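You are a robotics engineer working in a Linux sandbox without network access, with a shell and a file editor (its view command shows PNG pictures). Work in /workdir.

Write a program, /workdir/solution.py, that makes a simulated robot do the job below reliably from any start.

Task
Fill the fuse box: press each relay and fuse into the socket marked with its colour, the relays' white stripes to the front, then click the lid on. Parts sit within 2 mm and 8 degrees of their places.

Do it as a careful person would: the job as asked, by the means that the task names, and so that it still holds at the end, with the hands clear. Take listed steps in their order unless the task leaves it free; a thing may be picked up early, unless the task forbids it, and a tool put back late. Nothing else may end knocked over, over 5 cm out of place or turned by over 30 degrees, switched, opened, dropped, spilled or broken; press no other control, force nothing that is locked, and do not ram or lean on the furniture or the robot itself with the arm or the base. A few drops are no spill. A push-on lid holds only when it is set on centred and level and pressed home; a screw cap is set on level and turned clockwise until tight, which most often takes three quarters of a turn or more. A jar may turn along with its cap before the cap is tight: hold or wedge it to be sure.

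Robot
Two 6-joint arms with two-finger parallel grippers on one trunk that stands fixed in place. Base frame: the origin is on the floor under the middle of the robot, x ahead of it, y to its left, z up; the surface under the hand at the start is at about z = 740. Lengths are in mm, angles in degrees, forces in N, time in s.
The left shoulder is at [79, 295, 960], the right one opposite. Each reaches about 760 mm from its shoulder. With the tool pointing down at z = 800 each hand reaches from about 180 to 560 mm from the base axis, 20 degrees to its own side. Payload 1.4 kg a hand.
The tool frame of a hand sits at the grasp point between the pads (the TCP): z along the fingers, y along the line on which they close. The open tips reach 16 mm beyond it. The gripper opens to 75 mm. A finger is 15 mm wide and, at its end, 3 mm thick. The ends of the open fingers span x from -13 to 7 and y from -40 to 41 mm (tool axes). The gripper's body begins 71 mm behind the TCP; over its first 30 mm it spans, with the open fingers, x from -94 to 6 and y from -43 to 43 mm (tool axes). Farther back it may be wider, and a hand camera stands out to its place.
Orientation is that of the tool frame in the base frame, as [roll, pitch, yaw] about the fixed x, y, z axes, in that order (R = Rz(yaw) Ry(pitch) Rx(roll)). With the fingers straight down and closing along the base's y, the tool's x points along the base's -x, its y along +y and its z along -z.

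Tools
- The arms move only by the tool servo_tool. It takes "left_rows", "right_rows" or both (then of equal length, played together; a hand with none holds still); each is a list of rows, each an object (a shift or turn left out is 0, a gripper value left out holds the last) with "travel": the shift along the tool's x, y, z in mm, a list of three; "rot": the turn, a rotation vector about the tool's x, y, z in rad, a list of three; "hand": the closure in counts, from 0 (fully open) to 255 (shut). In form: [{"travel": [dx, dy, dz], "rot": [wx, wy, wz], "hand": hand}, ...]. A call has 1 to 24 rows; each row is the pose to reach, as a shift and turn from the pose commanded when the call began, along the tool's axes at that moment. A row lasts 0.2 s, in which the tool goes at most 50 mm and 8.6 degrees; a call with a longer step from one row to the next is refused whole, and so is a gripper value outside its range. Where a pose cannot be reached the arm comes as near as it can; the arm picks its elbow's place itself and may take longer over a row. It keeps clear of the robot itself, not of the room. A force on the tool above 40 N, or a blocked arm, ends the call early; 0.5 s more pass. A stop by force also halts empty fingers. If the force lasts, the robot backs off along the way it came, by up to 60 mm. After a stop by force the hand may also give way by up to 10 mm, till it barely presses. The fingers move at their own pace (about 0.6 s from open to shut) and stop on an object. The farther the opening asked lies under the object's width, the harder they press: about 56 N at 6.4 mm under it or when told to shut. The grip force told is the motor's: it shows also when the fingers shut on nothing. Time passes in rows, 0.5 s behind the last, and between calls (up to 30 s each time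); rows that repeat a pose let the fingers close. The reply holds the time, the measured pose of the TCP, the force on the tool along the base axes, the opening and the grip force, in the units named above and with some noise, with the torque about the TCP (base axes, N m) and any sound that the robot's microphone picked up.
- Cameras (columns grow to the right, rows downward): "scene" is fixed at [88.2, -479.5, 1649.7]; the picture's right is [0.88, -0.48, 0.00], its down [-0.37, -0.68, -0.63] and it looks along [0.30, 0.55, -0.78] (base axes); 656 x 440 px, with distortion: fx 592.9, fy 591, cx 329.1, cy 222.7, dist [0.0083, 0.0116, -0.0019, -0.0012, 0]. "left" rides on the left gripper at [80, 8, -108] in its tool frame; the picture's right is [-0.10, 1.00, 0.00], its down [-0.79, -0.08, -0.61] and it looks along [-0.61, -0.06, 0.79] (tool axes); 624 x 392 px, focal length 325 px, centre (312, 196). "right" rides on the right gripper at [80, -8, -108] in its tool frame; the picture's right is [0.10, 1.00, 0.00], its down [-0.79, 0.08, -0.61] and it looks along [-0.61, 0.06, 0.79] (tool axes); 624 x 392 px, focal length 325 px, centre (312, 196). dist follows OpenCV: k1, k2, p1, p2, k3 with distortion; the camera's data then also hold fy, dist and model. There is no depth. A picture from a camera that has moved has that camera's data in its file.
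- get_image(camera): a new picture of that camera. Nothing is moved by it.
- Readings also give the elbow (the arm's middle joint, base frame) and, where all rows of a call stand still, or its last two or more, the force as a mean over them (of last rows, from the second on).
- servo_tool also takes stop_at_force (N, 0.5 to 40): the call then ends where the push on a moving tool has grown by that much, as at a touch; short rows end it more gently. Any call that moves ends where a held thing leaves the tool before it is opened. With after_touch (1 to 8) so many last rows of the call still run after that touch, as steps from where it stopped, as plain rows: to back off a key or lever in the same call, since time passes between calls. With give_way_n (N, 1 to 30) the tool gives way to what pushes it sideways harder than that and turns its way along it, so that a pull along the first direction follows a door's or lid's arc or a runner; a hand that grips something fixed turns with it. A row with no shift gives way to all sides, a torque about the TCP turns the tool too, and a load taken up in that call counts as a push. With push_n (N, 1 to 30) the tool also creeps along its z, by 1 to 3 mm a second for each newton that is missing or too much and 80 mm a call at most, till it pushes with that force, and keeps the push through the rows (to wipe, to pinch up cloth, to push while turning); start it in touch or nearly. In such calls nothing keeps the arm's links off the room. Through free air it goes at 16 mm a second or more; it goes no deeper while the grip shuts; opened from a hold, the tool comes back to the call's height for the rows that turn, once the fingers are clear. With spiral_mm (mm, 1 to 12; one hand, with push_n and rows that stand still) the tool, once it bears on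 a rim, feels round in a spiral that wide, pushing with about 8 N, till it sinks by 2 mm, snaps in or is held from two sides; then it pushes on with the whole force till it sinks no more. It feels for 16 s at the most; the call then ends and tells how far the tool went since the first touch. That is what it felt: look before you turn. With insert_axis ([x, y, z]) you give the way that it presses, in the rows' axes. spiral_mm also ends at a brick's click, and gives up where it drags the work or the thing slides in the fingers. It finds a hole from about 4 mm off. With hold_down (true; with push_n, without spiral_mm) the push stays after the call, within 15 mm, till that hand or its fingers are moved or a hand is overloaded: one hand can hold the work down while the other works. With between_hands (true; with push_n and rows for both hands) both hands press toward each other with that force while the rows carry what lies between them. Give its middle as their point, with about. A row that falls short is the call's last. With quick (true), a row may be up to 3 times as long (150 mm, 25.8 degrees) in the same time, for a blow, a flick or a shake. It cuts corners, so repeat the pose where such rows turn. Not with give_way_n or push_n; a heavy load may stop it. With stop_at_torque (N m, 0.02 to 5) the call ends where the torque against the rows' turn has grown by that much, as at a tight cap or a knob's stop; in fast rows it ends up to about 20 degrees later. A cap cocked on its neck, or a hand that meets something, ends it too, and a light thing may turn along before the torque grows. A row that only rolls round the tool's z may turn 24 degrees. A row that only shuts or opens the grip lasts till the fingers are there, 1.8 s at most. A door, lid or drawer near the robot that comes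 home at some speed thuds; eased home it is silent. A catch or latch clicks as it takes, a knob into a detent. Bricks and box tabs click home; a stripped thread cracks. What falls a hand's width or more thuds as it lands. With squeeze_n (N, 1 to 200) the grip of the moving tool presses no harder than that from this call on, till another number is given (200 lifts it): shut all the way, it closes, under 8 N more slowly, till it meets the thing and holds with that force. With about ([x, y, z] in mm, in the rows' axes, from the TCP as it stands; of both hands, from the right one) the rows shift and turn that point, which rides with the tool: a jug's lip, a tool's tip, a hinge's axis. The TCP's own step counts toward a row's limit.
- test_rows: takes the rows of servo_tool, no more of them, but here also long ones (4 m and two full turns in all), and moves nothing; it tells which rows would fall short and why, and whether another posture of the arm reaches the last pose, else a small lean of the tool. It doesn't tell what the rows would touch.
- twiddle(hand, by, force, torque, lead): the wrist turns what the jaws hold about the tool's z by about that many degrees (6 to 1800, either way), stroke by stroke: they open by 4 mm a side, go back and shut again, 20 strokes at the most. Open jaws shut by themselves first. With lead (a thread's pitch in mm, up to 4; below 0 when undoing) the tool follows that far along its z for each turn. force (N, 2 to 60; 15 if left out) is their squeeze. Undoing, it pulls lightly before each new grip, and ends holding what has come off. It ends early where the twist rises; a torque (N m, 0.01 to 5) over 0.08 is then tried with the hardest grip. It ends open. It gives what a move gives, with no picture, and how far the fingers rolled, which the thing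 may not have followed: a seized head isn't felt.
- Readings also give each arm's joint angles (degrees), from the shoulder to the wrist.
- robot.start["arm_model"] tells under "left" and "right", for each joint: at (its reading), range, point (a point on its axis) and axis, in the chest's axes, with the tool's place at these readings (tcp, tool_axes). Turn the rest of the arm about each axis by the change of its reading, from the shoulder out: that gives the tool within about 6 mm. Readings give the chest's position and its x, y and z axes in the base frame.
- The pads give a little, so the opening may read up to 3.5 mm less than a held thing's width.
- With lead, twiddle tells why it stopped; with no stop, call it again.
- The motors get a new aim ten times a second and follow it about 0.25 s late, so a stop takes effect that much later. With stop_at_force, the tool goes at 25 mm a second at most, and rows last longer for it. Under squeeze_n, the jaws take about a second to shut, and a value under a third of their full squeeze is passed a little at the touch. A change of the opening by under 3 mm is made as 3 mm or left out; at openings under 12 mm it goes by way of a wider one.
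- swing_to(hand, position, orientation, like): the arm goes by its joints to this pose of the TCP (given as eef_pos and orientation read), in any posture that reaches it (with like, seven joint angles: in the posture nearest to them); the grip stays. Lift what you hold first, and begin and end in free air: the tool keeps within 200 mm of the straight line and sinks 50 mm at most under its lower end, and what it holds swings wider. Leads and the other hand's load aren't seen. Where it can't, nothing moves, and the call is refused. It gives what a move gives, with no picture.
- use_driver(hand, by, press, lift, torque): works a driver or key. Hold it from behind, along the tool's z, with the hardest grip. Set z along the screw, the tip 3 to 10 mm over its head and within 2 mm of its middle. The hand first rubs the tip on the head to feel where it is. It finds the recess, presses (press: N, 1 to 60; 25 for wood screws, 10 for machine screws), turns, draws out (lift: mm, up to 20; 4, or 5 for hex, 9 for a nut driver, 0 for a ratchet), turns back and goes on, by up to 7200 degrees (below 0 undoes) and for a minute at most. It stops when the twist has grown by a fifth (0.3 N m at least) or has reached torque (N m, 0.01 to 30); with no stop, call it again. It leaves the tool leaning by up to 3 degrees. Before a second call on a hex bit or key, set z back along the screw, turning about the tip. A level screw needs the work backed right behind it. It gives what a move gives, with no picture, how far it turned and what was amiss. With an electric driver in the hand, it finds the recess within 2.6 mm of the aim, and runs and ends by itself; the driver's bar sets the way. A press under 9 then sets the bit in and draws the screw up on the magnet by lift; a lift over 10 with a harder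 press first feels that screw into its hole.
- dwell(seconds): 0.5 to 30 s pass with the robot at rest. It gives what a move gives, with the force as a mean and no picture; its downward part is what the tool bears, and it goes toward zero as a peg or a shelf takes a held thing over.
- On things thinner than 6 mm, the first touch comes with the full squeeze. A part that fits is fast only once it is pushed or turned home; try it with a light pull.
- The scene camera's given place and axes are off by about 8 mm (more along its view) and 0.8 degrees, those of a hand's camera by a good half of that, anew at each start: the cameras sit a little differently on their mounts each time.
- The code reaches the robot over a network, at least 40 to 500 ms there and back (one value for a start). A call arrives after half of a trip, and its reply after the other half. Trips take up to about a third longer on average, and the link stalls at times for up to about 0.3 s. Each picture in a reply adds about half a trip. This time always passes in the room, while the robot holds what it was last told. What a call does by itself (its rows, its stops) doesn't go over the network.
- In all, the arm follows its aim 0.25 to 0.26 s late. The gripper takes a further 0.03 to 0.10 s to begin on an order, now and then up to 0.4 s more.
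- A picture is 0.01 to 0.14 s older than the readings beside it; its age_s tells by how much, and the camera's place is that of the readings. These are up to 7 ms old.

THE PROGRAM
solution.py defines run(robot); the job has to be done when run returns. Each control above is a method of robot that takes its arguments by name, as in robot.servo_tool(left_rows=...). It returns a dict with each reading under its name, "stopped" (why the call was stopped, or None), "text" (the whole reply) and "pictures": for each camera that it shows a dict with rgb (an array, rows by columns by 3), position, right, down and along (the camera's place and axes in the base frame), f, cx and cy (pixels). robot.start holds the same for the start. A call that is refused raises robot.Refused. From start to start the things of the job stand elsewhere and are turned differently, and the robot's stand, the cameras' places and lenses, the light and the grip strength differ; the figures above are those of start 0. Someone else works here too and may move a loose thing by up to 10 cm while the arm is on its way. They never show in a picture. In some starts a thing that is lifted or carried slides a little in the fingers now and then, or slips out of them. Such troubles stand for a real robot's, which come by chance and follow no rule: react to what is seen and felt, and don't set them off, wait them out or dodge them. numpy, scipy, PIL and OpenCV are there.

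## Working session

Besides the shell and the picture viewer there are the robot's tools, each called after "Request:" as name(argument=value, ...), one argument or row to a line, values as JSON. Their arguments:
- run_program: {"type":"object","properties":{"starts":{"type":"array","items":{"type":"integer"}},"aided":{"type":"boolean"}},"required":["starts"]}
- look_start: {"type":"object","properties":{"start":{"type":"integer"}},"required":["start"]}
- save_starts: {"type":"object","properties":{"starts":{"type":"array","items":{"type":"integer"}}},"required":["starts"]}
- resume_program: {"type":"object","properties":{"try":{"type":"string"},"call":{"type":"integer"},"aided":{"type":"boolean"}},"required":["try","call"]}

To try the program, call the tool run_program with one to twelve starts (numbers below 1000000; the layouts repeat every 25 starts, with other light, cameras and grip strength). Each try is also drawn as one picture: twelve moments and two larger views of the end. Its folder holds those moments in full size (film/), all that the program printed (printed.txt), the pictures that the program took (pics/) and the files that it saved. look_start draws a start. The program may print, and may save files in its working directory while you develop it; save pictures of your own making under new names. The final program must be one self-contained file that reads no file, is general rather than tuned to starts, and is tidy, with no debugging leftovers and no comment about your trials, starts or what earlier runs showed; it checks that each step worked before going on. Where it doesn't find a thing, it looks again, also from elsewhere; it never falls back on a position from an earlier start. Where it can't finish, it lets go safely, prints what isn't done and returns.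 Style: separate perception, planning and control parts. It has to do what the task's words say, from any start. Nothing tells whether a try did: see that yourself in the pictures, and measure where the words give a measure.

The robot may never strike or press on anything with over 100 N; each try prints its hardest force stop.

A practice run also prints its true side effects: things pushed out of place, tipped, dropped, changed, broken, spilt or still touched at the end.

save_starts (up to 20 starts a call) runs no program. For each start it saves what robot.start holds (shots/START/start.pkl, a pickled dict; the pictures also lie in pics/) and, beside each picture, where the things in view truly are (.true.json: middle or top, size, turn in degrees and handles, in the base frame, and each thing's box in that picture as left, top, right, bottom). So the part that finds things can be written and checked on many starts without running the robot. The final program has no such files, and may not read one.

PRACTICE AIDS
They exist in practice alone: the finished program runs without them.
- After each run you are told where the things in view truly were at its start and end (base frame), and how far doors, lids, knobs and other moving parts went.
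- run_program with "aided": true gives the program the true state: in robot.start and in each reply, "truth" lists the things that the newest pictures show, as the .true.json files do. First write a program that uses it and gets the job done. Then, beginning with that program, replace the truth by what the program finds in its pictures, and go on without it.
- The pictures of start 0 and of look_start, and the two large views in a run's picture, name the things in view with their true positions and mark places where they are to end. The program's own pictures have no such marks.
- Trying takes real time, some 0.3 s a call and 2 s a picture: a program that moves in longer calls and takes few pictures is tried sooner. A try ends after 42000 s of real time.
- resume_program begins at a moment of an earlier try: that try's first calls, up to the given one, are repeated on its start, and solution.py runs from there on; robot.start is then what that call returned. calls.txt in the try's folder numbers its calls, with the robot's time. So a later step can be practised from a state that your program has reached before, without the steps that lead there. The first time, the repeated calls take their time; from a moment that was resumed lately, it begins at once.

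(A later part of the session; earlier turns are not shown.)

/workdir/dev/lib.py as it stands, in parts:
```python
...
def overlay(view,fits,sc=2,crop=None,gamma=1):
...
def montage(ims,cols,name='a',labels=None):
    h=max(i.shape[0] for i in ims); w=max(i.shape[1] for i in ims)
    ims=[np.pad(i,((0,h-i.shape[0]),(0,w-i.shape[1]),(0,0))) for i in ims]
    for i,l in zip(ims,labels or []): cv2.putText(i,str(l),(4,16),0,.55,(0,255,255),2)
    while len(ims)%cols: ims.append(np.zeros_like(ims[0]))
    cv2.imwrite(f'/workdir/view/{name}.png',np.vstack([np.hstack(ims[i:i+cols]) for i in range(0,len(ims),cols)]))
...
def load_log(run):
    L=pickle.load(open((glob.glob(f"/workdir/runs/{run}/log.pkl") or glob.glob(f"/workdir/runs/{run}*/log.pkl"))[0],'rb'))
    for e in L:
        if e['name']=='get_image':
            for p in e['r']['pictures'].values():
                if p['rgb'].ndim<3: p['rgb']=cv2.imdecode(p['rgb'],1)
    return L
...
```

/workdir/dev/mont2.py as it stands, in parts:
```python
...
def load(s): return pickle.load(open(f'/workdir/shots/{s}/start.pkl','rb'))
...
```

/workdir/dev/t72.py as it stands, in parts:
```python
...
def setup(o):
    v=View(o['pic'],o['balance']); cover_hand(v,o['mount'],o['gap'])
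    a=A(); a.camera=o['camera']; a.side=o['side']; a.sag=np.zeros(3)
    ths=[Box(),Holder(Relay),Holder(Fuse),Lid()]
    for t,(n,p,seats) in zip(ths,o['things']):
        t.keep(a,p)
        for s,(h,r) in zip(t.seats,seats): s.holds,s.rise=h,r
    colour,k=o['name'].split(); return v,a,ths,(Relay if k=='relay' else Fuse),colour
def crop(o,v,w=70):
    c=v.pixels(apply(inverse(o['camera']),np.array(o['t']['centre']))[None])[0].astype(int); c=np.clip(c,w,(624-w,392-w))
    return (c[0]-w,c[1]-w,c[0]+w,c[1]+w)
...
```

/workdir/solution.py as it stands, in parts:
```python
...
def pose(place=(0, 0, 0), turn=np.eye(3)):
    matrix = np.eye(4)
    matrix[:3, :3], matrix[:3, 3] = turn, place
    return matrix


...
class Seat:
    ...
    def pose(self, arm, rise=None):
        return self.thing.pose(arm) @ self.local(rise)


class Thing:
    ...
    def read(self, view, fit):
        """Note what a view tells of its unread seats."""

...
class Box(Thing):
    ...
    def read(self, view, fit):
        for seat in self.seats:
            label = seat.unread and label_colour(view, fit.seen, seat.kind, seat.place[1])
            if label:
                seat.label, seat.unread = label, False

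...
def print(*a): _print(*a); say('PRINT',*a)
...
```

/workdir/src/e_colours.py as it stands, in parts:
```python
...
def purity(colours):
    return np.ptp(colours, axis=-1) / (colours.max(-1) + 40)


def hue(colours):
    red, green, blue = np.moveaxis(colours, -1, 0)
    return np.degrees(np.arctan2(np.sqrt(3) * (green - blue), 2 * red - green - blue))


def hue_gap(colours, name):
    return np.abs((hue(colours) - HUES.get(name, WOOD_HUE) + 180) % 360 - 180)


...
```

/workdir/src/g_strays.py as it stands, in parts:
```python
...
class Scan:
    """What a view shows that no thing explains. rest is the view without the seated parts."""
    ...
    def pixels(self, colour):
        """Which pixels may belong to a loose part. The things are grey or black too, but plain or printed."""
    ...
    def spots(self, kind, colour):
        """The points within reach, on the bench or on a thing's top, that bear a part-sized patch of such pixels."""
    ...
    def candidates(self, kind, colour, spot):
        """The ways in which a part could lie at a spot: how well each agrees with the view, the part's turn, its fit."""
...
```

```bash
cd /workdir; python dev/dig.py 028_start2 028_start4 | cut -c1-200 | grep -v "REPLY\|inbox None\|held \[" | awk 'NR<75 || /=====/{f=1} /=====.*start4/{g=1;c=0} g{c++; if(c<60)print; next} NR<60{print}'
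```

```text
===== /workdir/runs/028_start2
[2 3s] FOUND fuse box [None, 'black', 'purple', 'black', 'grey', None, None, None, 'green', 'red', 'yellow', 'orange', 'green']
[40 86s] DROP grey relay row 4 [343.74 377.32 804.74]
[41 88s] PRINT Setback: the grey relay slipped out of the fingers.
[43 91s] FOUND relay holder [None, 'grey', 'black', 'purple', 'black']
[68 139s] DROP grey relay row 4 [551.58 -23.98 838.32]
[69 140s] PRINT Setback: the grey relay slipped out of the fingers.
[75 154s]   identify [550.72 -21.81 778.93] [551.64 -23.93 775.09   0.     0.    -4.13]
[75 154s] STRAY grey relay (array([551.64, -23.93, 775.09,   0.  ,   0.  ,  -4.13]), 'pins', array([-0., -0., -1.])) [([551.0, -30.0, 794.0], -93.0, 2)]
[75 154s] REGRASP ('right', 28.0, 'yaw -4 lean 30', '->', 'relay place 5 of the fuse box', 36.0)
[96 201s]   seat relay place 5 of the fuse box (grey) grey rise 7.3 False
[204 412s] DROP orange fuse row 1 [487.02 113.69 857.17]
[205 413s] PRINT Setback: the orange fuse slipped out of the fingers.
[219 444s]   identify [506.79  39.75 771.83] [ 493.1    30.9   778.38   -0.     -0.   -175.29]
[219 444s] STRAY orange fuse (array([ 493.1 ,   30.9 ,  778.38,   -0.  ,   -0.  , -175.29]), 'pins', array([-0., -0., -1.])) [([497.0, 25.0, 791.0], -90.0, 3)]
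[219 444s] REGRASP ('left', 30.0, 'yaw -85 lean 7', '->', 'fuse place 1 of the fuse box', np.float64(9.588274766106451))
[227 470s]   took None gap 45.0
[227 470s] PRINT Setback: the fingers missed the orange fuse.
[231 478s]   identify [497.63  78.05 782.42] None
[236 492s]   identify [ 487.48 -109.53  740.  ] None
[242 509s]   identify [ 453.6  -168.05  758.93] None
[247 522s]   identify [498.56  54.56 772.27] None
[270 576s] STRAY orange fuse None [([500.0, 50.0, 780.0], 97.0, 90)]
[270 576s] PRINT Setback: the orange fuse wasn't found.
[272 580s] FOUND fuse holder ['yellow', 'yellow', 'green', 'green', 'orange', None, 'red', 'blue']
[444 995s]   seat fuse place 7 of the fuse holder (None) red rise 0.0 False
[444 995s] PRINT Setback: the red fuse doesn't go into fuse place 5 of the fuse box.
[501 1152s]   pressed False [(495, 4.4), (497, 24.9), (498, 28.1), (499, 29.6), (500, 33.7), (501, 7.0)]
[529 1226s]   seat fuse place 7 of the fuse holder (None) red rise 0.0 False
[529 1226s] PRINT Setback: the red fuse doesn't go into fuse place 5 of the fuse box.
[548 1267s]   pressed False [(541, 2.7), (543, 21.3), (544, 26.7), (545, 29.3), (546, 31.8), (547, 12.9), (548, 17.5)]
[559 1293s]   pressed False [(552, 5.7), (554, 23.0), (555, 27.9), (556, 28.7), (557, 32.1), (558, 13.5), (559, 18.4)]
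[571 1322s]   pressed False [(564, 3.5), (566, 24.1), (567, 28.8), (568, 30.1), (569, 32.7), (570, 12.7), (571, 18.5)]
[588 1367s]   pressed False [(581, 4.2), (583, 23.3), (584, 27.2), (585, 30.5), (586, 33.0), (587, 13.1), (588, 17.7)]
[599 1395s]   pressed False [(592, 0.1), (593, 4.2), (595, 21.8), (596, 28.5), (597, 29.4), (598, 33.6), (599, 10.1)]
[611 1425s]   pressed False [(604, 2.5), (606, 21.4), (607, 26.8), (608, 29.6), (609, 32.2), (610, 14.8), (611, 16.7)]
[627 1468s]   pressed False [(620, 2.8), (621, 5.5), (623, 24.6), (624, 29.1), (625, 28.5), (626, 33.5), (627, 10.7)]
[645 1518s]   pressed False [(638, 2.2), (640, 20.2), (641, 27.8), (642, 30.5), (643, 30.7), (644, 36.0), (645, 7.5)]
[655 1536s]   seat fuse place 7 of the fuse holder (None) red rise 0.0 False
[655 1536s] PRINT Setback: the red fuse doesn't go into fuse place 5 of the fuse box.
[674 1578s]   pressed False [(667, 2.5), (669, 21.2), (670, 26.2), (671, 29.2), (672, 31.9), (673, 35.1), (674, 6.7)]
[685 1604s]   pressed False [(678, 3.1), (680, 21.5), (681, 27.8), (682, 28.2), (683, 32.5), (684, 12.9), (685, 16.8)]
[696 1633s]   pressed False [(689, 2.3), (690, 6.0), (692, 22.3), (693, 28.1), (694, 31.1), (695, 33.3), (696, 9.1)]
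[708 1663s]   pressed False [(701, 1.5), (703, 21.0), (704, 26.8), (705, 29.4), (706, 30.9), (707, 34.1), (708, 9.0)]
[719 1688s]   pressed False [(712, 4.4), (714, 22.7), (715, 27.2), (716, 28.9), (717, 32.4), (718, 13.3), (719, 18.8)]
[730 1717s]   pressed False [(723, 1.5), (724, 3.6), (726, 23.6), (727, 28.2), (728, 28.9), (729, 33.1), (730, 10.2)]
[742 1747s]   pressed False [(735, 3.2), (737, 22.6), (738, 26.8), (739, 28.8), (740, 32.3), (741, 14.1), (742, 16.8)]
[752 1772s]   pressed False [(746, 5.6), (748, 22.1), (749, 28.7), (750, 28.7), (751, 33.8), (752, 9.5)]
[763 1800s]   pressed False [(756, 4.3), (757, 7.7), (759, 24.4), (760, 28.4), (761, 29.7), (762, 33.8), (763, 11.1)]
[781 1851s]   pressed False [(774, 4.2), (776, 21.3), (777, 28.3), (778, 28.7), (779, 31.5), (780, 35.4), (781, 8.7)]
[791 1870s]   seat fuse place 7 of the fuse holder (None) red rise 0.0 False
[791 1870s] PRINT Setback: the red fuse doesn't go into fuse place 5 of the fuse box.
[810 1911s]   pressed False [(803, 2.0), (805, 17.3), (806, 24.0), (807, 27.4), (808, 29.7), (809, 34.4), (810, 7.1)]
[821 1936s]   pressed False [(814, 3.2), (816, 21.0), (817, 25.9), (818, 28.6), (819, 31.0), (820, 35.0), (821, 7.6)]
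[833 1967s]   pressed False [(826, 4.0), (828, 20.6), (829, 26.8), (830, 29.2), (831, 32.5), (832, 13.2), (833, 16.7)]
[844 1995s]   pressed False [(837, 1.1), (838, 3.5), (840, 22.7), (841, 28.0), (842, 28.9), (843, 33.5), (844, 8.6)]
[855 2021s]   pressed False [(848, 3.3), (850, 21.7), (851, 28.0), (852, 28.1), (853, 31.9), (854, 35.5), (855, 7.1)]
[873 2070s]   pressed False [(866, 1.9), (868, 20.8), (869, 25.6), (870, 29.1), (871, 31.6), (872, 13.4), (873, 16.7)]
[902 2151s]   pressed False [(895, 2.6), (897, 22.2), (898, 27.1), (899, 29.1), (900, 31.5), (901, 13.6), (902, 17.3)]
===== /workdir/runs/028_start4
[2 3s] FOUND fuse box ['grey', 'black', 'purple', 'black', 'grey', None, 'yellow', 'blue', 'green', 'red', 'yellow', 'orange', 'green']
[14 35s] FOUND fuse holder ['yellow', 'yellow', 'green', 'green', None, 'orange', 'red', 'blue']
[20 48s]   identify [597.46 -63.07 740.  ] [594.97 -60.7  742.1    0.     0.    57.46]
[20 48s] STRAY orange fuse (array([594.97, -60.7 , 742.1 ,   0.  ,   0.  ,  57.46]), 'pins', array([-0.84,  0.54, -0.  ])) [([589.0, -62.0, 744.0], -55.0, 90)]
[20 48s] REGRASP None
[20 48s] DRAG right yaw 0 lean 32 [-67.61 -18.12   0.  ]
[33 82s]   identify [542.78 -93.93 740.  ] [540.17 -90.73 742.09   0.     0.    58.93]
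[33 82s] STRAY orange fuse (array([540.17, -90.73, 742.09,   0.  ,   0.  ,  58.93]), 'pins', array([-0.86,  0.52, -0.  ])) [([533.0, -85.0, 744.0], -30.0, 90)]
[33 82s] REGRASP ('right', 30.0, 'yaw -31 lean 22', '->', (array([375.5 ,  90.47, 744.5 ]), array([ 0.5 , -0.87, -0.  ]), 'yaw 120 lean 22'), np.float64(16.817212356991035))
[51 140s]   identify [376.9   96.02 740.  ] [ 379.32   96.26  738.25   -0.     -0.   -149.52]
[51 140s] STRAY orange fuse (array([ 379.32,   96.26,  738.25,   -0.  ,   -0.  , -149.52]), 'pins', array([ 0.51, -0.86, -0.  ])) [([368.0, 90.0, 744.0], 121.0, 90)]
[51 140s] REGRASP ('left', 30.0, 'yaw -60 lean 45', '->', 'fuse place 4 of the fuse box', np.float64(28.817212356991035))
[66 179s] FELT [-0.   -0.   -1.09  0.    0.    0.  ]
[90 226s]   seat fuse place 1 of the fuse box (orange) orange rise 7.3 False
[147 335s]   seat relay place 2 of the fuse box (black) grey rise 5.5 False
[230 508s] DROP yellow fuse row 10 [500.46  13.01 839.85]
[231 510s] PRINT Setback: the yellow fuse slipped out of the fingers.
[233 513s] FOUND fuse holder ['yellow', None, 'green', 'green', None, 'orange', 'red', 'blue']
[238 526s]   identify [506.39  41.5  775.09] [ 506.57   43.87  773.43   -0.     -0.   -157.1 ]
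[238 526s] STRAY yellow fuse (array([ 506.57,   43.87,  773.43,   -0.  ,   -0.  , -157.1 ]), 'pins', array([ 0.39, -0.92, -0.  ])) [([494.0, 36.0, 780.0], -96.0, 90)]
[238 526s] REGRASP ('left', 30.0, 'yaw -67 lean 15', '->', (array([375.5 ,  90.47, 744.5 ]), array([ 0.5 , -0.87, -0.  ]), 'yaw -60 lean 15'), np.float64(15.928631591738423))
[253 570s]   identify [366.08 103.16 740.  ] [ 369.89  102.48  735.72   -0.     -0.   -148.76]
[253 570s] STRAY yellow fuse (array([ 369.89,  102.48,  735.72,   -0.  ,   -0.  , -148.76]), 'pins', array([ 0.52, -0.86, -0.  ])) [([360.0, 94.0, 744.0], -59.0, 90)]
[253 570s] REGRASP ('left', 30.0, 'yaw -59 lean 45', '->', 'fuse place 4 of the fuse box', np.float64(27.9272777723765))
[255 581s]   see yellow fuse left [ 369.86   99.72  737.27    0.      0.   -149.57] sup 0.68 47 sag [-0.22 -3.79]
[257 584s]   see yellow fuse left [ 371.83   95.84  739.1     0.      0.   -150.52] sup 0.69 38 sag [-0.69 -4.73]
[268 607s] FELT [-0.   -0.   -1.96  0.    0.    0.  ]
[324 723s] DROP blue fuse row 4 [516.93  15.16 822.41]
[325 724s] PRINT Setback: the blue fuse slipped out of the fingers.
[331 737s]   identify [525.54   1.67 774.83] None
[337 755s]   identify [511.66  26.81 771.71] None
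[360 807s] STRAY blue fuse None [([499.0, 13.0, 792.0], -90.0, 1)]
[360 807s] PRINT Setback: the blue fuse wasn't found.
[364 814s] FOUND fuse holder ['yellow', None, 'green', 'green', None, 'orange', 'red', None]
[444 1013s]   seat fuse place 3 of the fuse holder (None) green rise 0.0 False
[444 1013s] PRINT Setback: the green fuse doesn't go into fuse place 8 of the fuse box.
[524 1206s]   seat fuse place 3 of the fuse holder (None) green rise 0.0 False
[524 1206s] PRINT Setback: the green fuse doesn't go into fuse place 8 of the fuse box.
[531 1221s] DROP green fuse row 3 [ 340.71 -121.35  800.94]
[532 1223s] PRINT Setback: the green fuse slipped out of the fingers.
[534 1226s] FOUND fuse holder ['yellow', None, 'green', 'green', None, 'orange', 'red', None]
[614 1423s]   seat fuse place 3 of the fuse holder (None) green rise 0.0 False
[614 1423s] PRINT Setback: the green fuse doesn't go into fuse place 8 of the fuse box.
[694 1618s]   seat fuse place 3 of the fuse holder (None) green rise 0.2 False
[694 1618s] PRINT Setback: the green fuse doesn't go into fuse place 8 of the fuse box.
[774 1812s]   seat fuse place 3 of the fuse holder (None) green rise 0.4 False
[774 1812s] PRINT Setback: the green fuse doesn't go into fuse place 8 of the fuse box.
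[853 2002s]   seat fuse place 3 of the fuse holder (None) green rise 0.0 False
[853 2002s] PRINT Setback: the green fuse doesn't go into fuse place 8 of the fuse box.
[933 2199s]   seat fuse place 3 of the fuse holder (None) green rise 0.1 False
[933 2199s] PRINT Setback: the green fuse doesn't go into fuse place 8 of the fuse box.
[1012 2388s]   seat fuse place 3 of the fuse holder (None) green rise 0.2 False
[1012 2388s] PRINT Setback: the green fuse doesn't go into fuse place 8 of the fuse box.
[1092 2587s]   seat fuse place 3 of the fuse holder (None) green rise 0.0 False
[1092 2587s] PRINT Setback: the green fuse doesn't go into fuse place 8 of the fuse box.
[1094 2595s] PRINT Not done: fuse place 3 of the fuse box isn't filled; fuse place 4 of the fuse box isn't filled; fuse place 5 of the fuse box isn't filled; fuse place 6 of the fuse box isn't filled;
[1094 2595s] END cpu 321 pictures 389
entries [1, 1, 2, 1, 1, 1, 1, 1, 1, 1, 2, 1, 12, 12, 12, 12, 12, 12, 12, 12, 12]
```

```bash
cd /workdir; cat > dev/show.py <<'EOF'
exec(open('/workdir/dev/lib.py').read())
ims=[];labs=[]
for a in sys.argv[2:]:
    run,ns=a.split(':'); L={e['n']:e for e in load_log(run)}
    for n in map(int,ns.split(',')):
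        while L[n]['name']!='get_image': n-=1
        ims.append(list(L[n]['r']['pictures'].values())[0]['rgb'][:,:,::-1].copy()); labs.append(f'{run} {n}')
montage(ims,int(sys.argv[1]),'a',labs)
EOF
python dev/show.py 3 028_start2:219,224,231,247 028_start4:331,337 028_start1:44,60,536; awk -F'[][ ]' '$2>=219 && $2<=229' runs/028_start2/trace.txt | cut -c1-200
```

```text
[219 444s]   identify [506.79  39.75 771.83] [ 493.1    30.9   778.38   -0.     -0.   -175.29]
[219 444s] STRAY orange fuse (array([ 493.1 ,   30.9 ,  778.38,   -0.  ,   -0.  , -175.29]), 'pins', array([-0., -0., -1.])) [([497.0, 25.0, 791.0], -90.0, 3)]
[219 444s] REGRASP ('left', 30.0, 'yaw -85 lean 7', '->', 'fuse place 1 of the fuse box', np.float64(9.588274766106451))
[221 460s]   see orange fuse left [ 496.56   28.07  779.05   -0.     -0.   -175.75] sup 0.86 43 sag [2.45 2.86]
[223 462s]   see orange fuse left [ 494.76   38.11  780.05   -0.     -0.   -176.18] sup 0.98 61 sag [4.   4.09]
[227 470s]   took None gap 45.0
[227 470s] PRINT Setback: the fingers missed the orange fuse.
```

View /workdir/view/a.png

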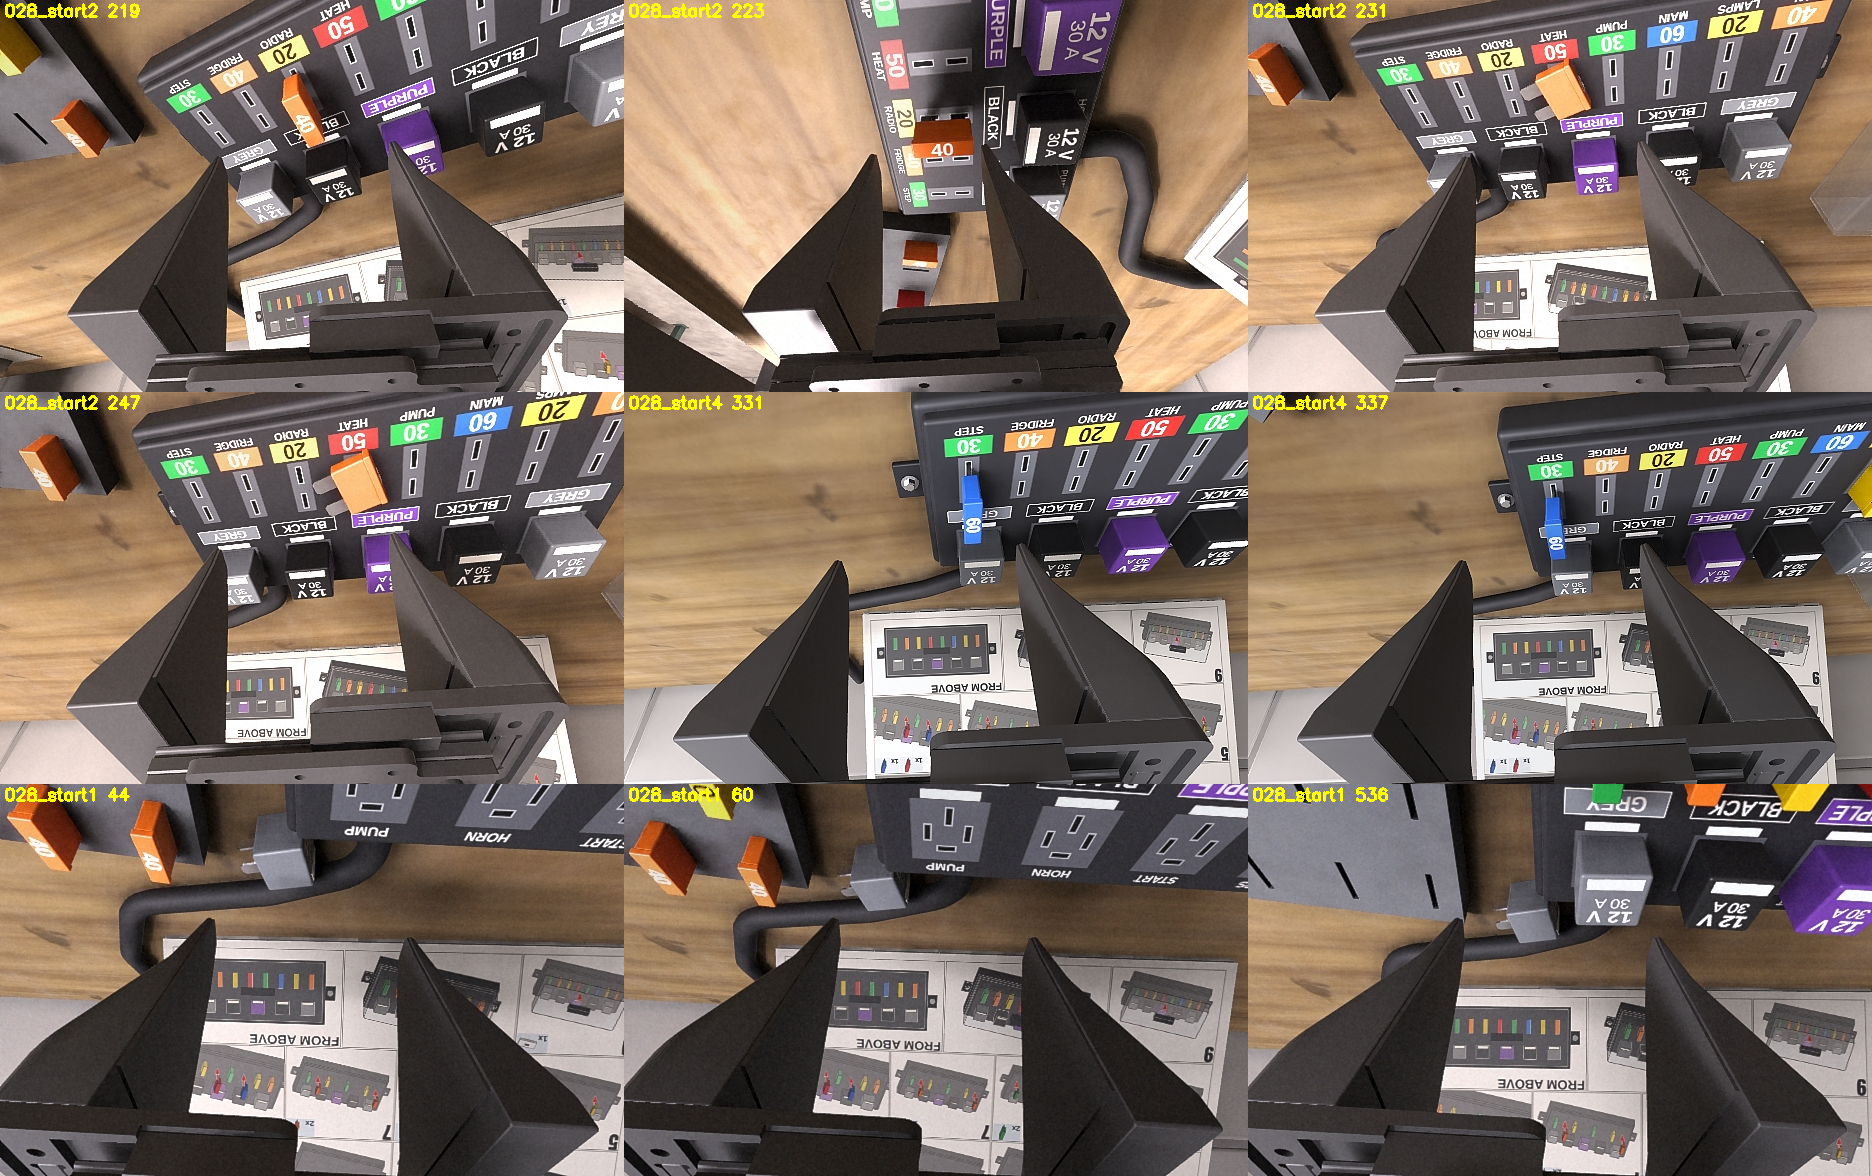

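```bash
cd /workdir; ls runs/028_start2 | head -20; cat > dev/replay.py <<'EOF'
"""replay a run's own build against its log and pickle the state at each scan"""
import sys,pickle,os,cv2,numpy as np,copy
run,last=sys.argv[1],int(sys.argv[2]); src=open(sys.argv[3] if len(sys.argv)>3 else f'/workdir/runs/{run}/solution.py').read()
L=pickle.load(open(f'/workdir/runs/{run}/log.pkl','rb')); os.makedirs('/tmp/rp'+run,exist_ok=True); os.chdir('/tmp/rp'+run)
S=pickle.load(open(f'/workdir/shots/{run.split("start")[1]}/start.pkl','rb'))
class Done(BaseException): pass
class R:
    start=S; Refused=type('Refused',(Exception,),{}); i=0
    def __getattr__(s,name):
        def call(**kw):
            e=L[s.i]; s.i+=1
            if e['n']>last: raise Done
            assert e['name']==name,(e['n'],name); r=e['r']
            if name=='get_image': r=dict(r,pictures={c:{**p,'rgb':cv2.imdecode(p['rgb'],1)} for c,p in r['pictures'].items()})
            return r
        return call
G={'__name__':'sol'}; exec(src,G); out=[]; rb=R()
old=G['Worker'].scan
def scan(w,target,distance=300.0):
    sc=old(w,target,distance)
    if sc:
        a=sc.arm; e=L[rb.i-1]; p=dict(list(e['r']['pictures'].values())[0]); p['rgb']=cv2.imdecode(p['rgb'],1)
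        out.append(dict(run=run,n=e['n'],pic=p,truth=e['r'].get('truth'),camera=a.camera,mount=a.mount,gap=a.gap,balance=a.balance,d=distance,side=a.side,target=target,name=CUR[0],t=None,
          things=[(t.name,t.pose(a),[(s.holds,s.rise) for s in t.seats]) for t in w.things],labels=[s.label for s in w.box.seats]))
    return sc
G['Worker'].scan=scan; CUR=[None]; oldf=G['Worker'].find_stray
def fs(w,k,c): CUR[0]=f'{c} {k.name}'; return oldf(w,k,c)
G['Worker'].find_stray=fs
try: G['run'](rb)
except Done: pass
pickle.dump(out,open(f'/workdir/dev/scans_{run}.pkl','wb')); print(run,len(out))
EOF
cp solution.py /tmp/s028.py; export OMP_NUM_THREADS=1 OPENBLAS_NUM_THREADS=1; (python dev/replay.py 028_start2 272 /tmp/s028.py; python dev/replay.py 028_start1 100 /tmp/s028.py) & (python dev/replay.py 028_start4 362 /tmp/s028.py;  python dev/replay.py 028_start7 260 /tmp/s028.py) ; wait
```

```text
calls.txt
film
film.png
log.pkl
pics
printed.txt
solution.py
trace.txt
Setback: the grey relay slipped out of the fingers.
Setback: the grey relay slipped out of the fingers.
Setback: the orange fuse slipped out of the fingers.
Setback: the fingers missed the orange fuse.
Setback: the orange fuse wasn't found.
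028_start2 26
Setback: the yellow fuse slipped out of the fingers.
Setback: the blue fuse slipped out of the fingers.
Setback: the blue fuse wasn't found.
028_start4 25
Setback: the grey relay slipped out of the fingers.
Setback: the grey relay wasn't found.
028_start1 26
Setback: the grey relay slipped out of the fingers.
Setback: the orange fuse slipped out of the fingers.
Setback: the orange fuse slipped out of the fingers.
028_start7 15
```

```bash
cd /workdir; cat > dev/t83.py <<'EOF'
exec(open('/workdir/dev/t72.py').read().split("if __name__")[0])
E={(o['run'][4:],o['n']):o for f in glob.glob('/workdir/dev/scans_*.pkl') for o in pickle.load(open(f,'rb'))}
LABELS=['grey','black','purple','black','grey','orange','yellow','blue','green','red','yellow','orange','green']
def setup2(o):
    v,a,ths,kind,colour=setup(o)
    for s,l in zip(ths[0].seats,LABELS): s.label=l
    return v,a,ths,kind,colour
if sys.argv[0].endswith('t83.py'):
  ims=[];labs=[]
  for key in [('start2',207),('start2',229),('start2',231),('start2',247),('start4',329),('start4',331),('start4',337),('start7',235),('start1',44)]:
    o=E.get(key) or E[min((k for k in E if k[0]==key[0]),key=lambda k:abs(k[1]-key[1]))]
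    v,a,ths,kind,colour=setup2(o); sc=Scan(a,v,ths); sp=sc.spots(kind,colour)
    print(key,o['n'],o['d'],o['target'],[f and round(f.support,2) for f in sc.fits],sp)
    for s in sp:
        if o['d']==200: print('    ',s,[(round(m),round(f.support,2),f.count) for m,t,f in sorted(sc.candidates(kind,colour,s),key=lambda x:-x[0])[:3]])
    im=overlay(sc.rest,[],1); m=sc.pixels(colour)>0; im[m]//=2; im[...,2][m]+=120; ims.append(im); labs.append(str(key))
  montage(ims,3,'a',labs)
EOF
python dev/t83.py
```

```text
('start2', 207) 207 300.0 [486.69 114.37 740.  ] [np.float64(0.92), None, np.float64(0.95), np.float64(0.99)] []
('start2', 229) 229 300.0 [493.04  39.86 740.  ] [np.float64(0.92), None, np.float64(0.97), None] [array([497.63,  78.05, 782.42])]
('start2', 231) 231 200 [497.63  78.05 782.42] [np.float64(0.95), None, np.float64(0.91), None] [array([496.42,  81.83, 778.92])]
     [496.42  81.83 778.92] []
('start2', 247) 247 200 [498.56  54.56 772.27] [np.float64(0.95), None, np.float64(0.9), None] [array([500.5 ,  78.72, 780.48])]
     [500.5   78.72 780.48] []
('start4', 329) 329 300.0 [550. 130. 740.] [np.float64(0.91), None, None, np.float64(0.95)] [array([525.54,   1.67, 774.83])]
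('start4', 331) 331 200 [525.54   1.67 774.83] [np.float64(0.95), None, None, None] []
('start4', 337) 337 200 [511.66  26.81 771.71] [np.float64(0.94), None, None, None] []
('start7', 235) 235 300.0 [494.61 129.23 740.  ] [np.float64(0.88), np.float64(1.0), None, np.float64(0.94)] []
('start1', 44) 44 200 [ 642.93 -108.32  740.  ] [np.float64(1.0), None, np.float64(0.96), None] []
```

View /workdir/view/a.png

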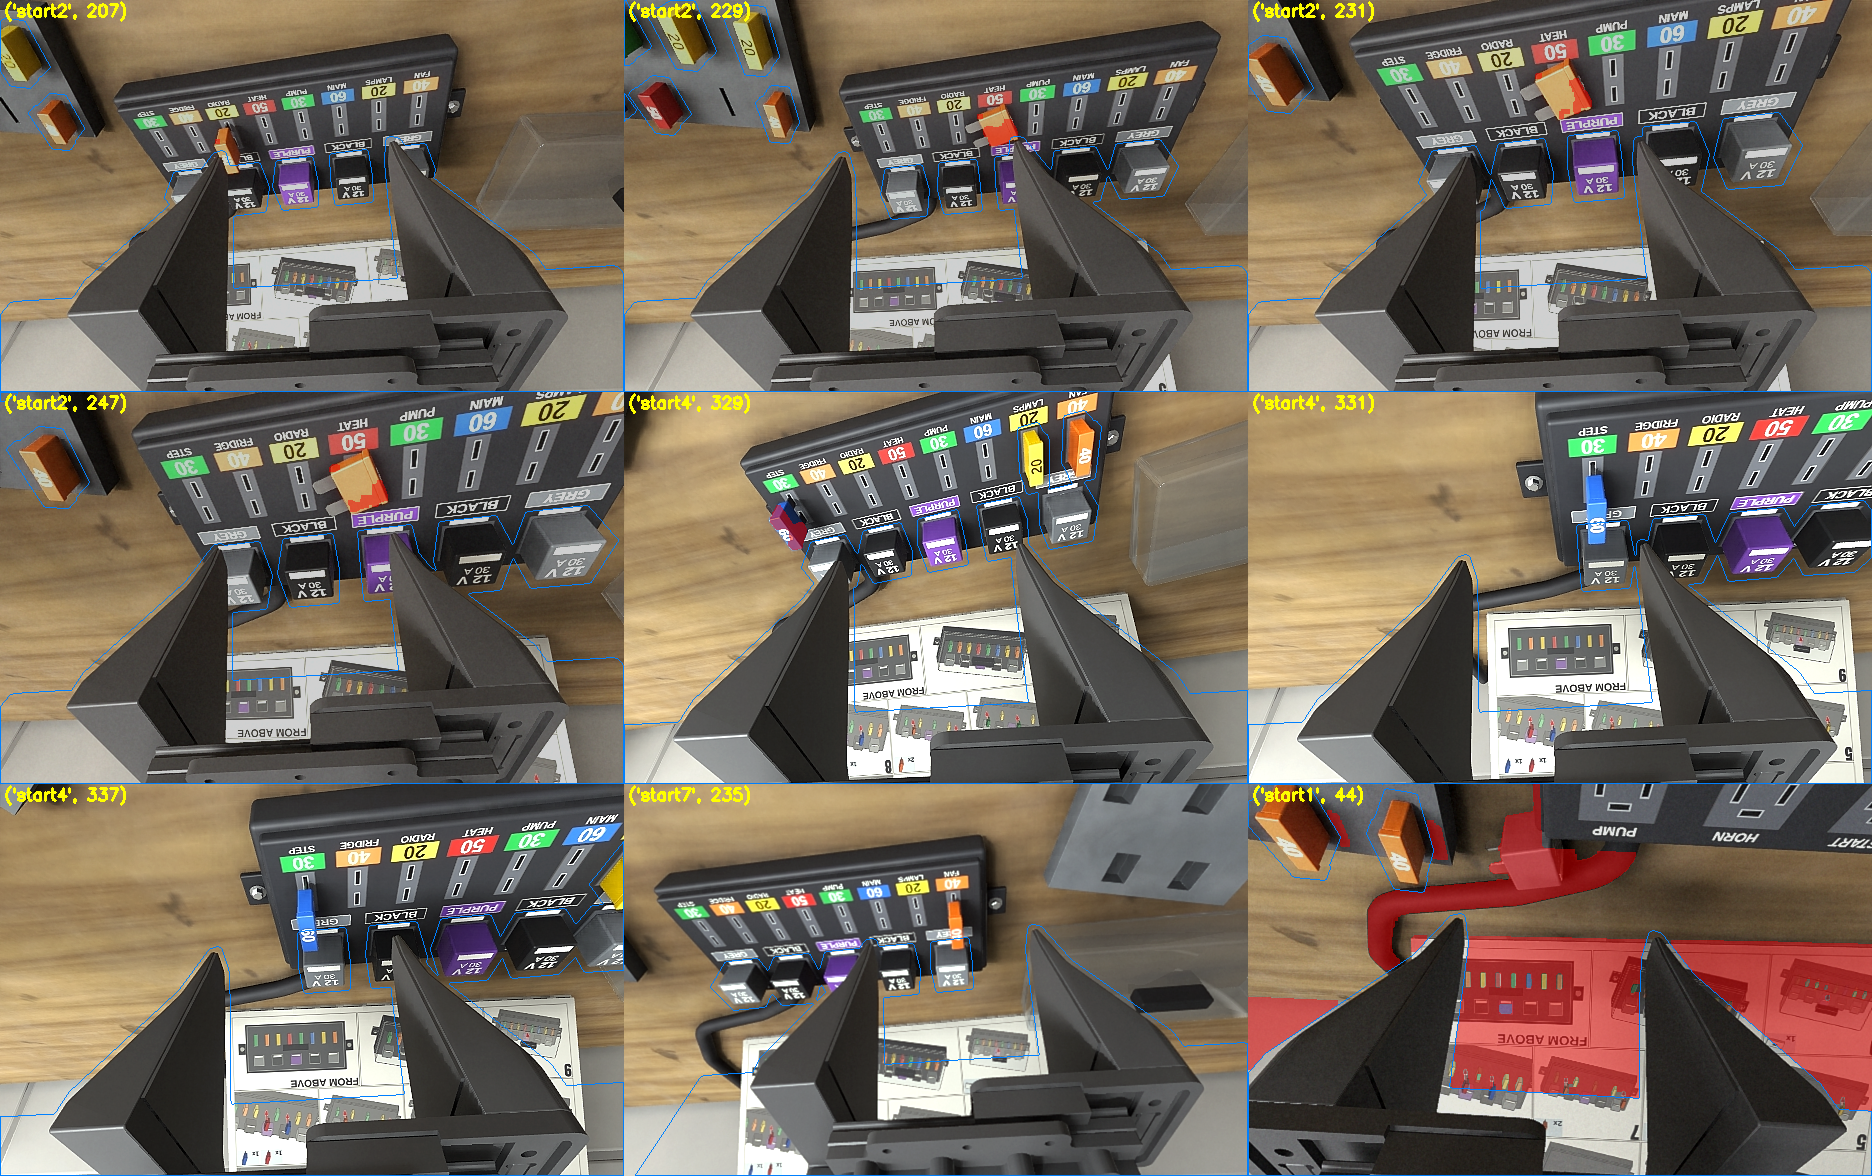

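```bash
cd /workdir; cat > dev/t84.py <<'EOF'
exec(open('/workdir/dev/t83.py').read().split("if sys.argv[0]")[0])
def st(c): return f"rgb {np.median(c,0)} hue {np.median(hue(c)):.0f} pur {np.median(purity(c)):.2f}"
o=E['start2',231]; v=setup2(o)[0]; print(st(v.rgb[75:90,305:322].reshape(-1,3)),o['balance'],o['pic']['rgb'][82,312])
for i in (11,13,25,43,67,105):
    o=D[i]; v=setup(o)[0]; sc=Scan(*[setup(o)[k] for k in (1,0,2)]); 
    m=(hue_gap(v.rgb,o['name'].split()[0])<25)&(purity(v.rgb)>0.38); x=crop(o,v,25); c=v.rgb[x[1]:x[3],x[0]:x[2]][m[x[1]:x[3],x[0]:x[2]]]
    print(i,o['name'],len(c),st(c) if len(c) else '')
H=[]
for o in list(E.values())+D:
    v=setup(o)[0]; b=cv2.GaussianBlur(v.rgb,(0,0),1.5)[::4,::4][v.covered[::4,::4]==0]; w=b[(hue_gap(b,'wood')<8)&(purity(b)>.2)&(purity(b)<.5)]
    if len(w)>500: H.append(np.r_[np.percentile(purity(w),(50,90,99)),np.percentile(hue(w),(2,50,98)),np.percentile(w[:,0],(50,99))])
print(np.percentile(H,(5,50,95,100),axis=0))
EOF
python dev/t84.py
```

```text
rgb [208.16 172.9  110.32] hue 39 pur 0.39 [0.82 0.86 0.84] [252 199 128]
11 yellow fuse 17 rgb [154.26 140.85  66.75] hue 52 pur 0.45
13 yellow fuse 483 rgb [182.24 182.96  95.25] hue 60 pur 0.39
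25 orange fuse 1688 rgb [241.51 126.84  41.82] hue 25 pur 0.70
43 yellow fuse 887 rgb [226.67 222.72  35.56] hue 59 pur 0.71
67 yellow fuse 1486 rgb [201.19 201.98  99.37] hue 60 pur 0.42
105 yellow fuse 1156 rgb [247.27 236.05  32.97] hue 57 pur 0.74
[[  0.3    0.33   0.34  31.04  34.22  37.11 116.92 152.5 ]
 [  0.32   0.34   0.35  31.9   35.38  38.22 145.22 194.45]
 [  0.33   0.35   0.41  33.51  36.96  42.54 179.93 229.91]
 [  0.33   0.35   0.47  34.43  37.57  43.3  196.96 272.88]]
```

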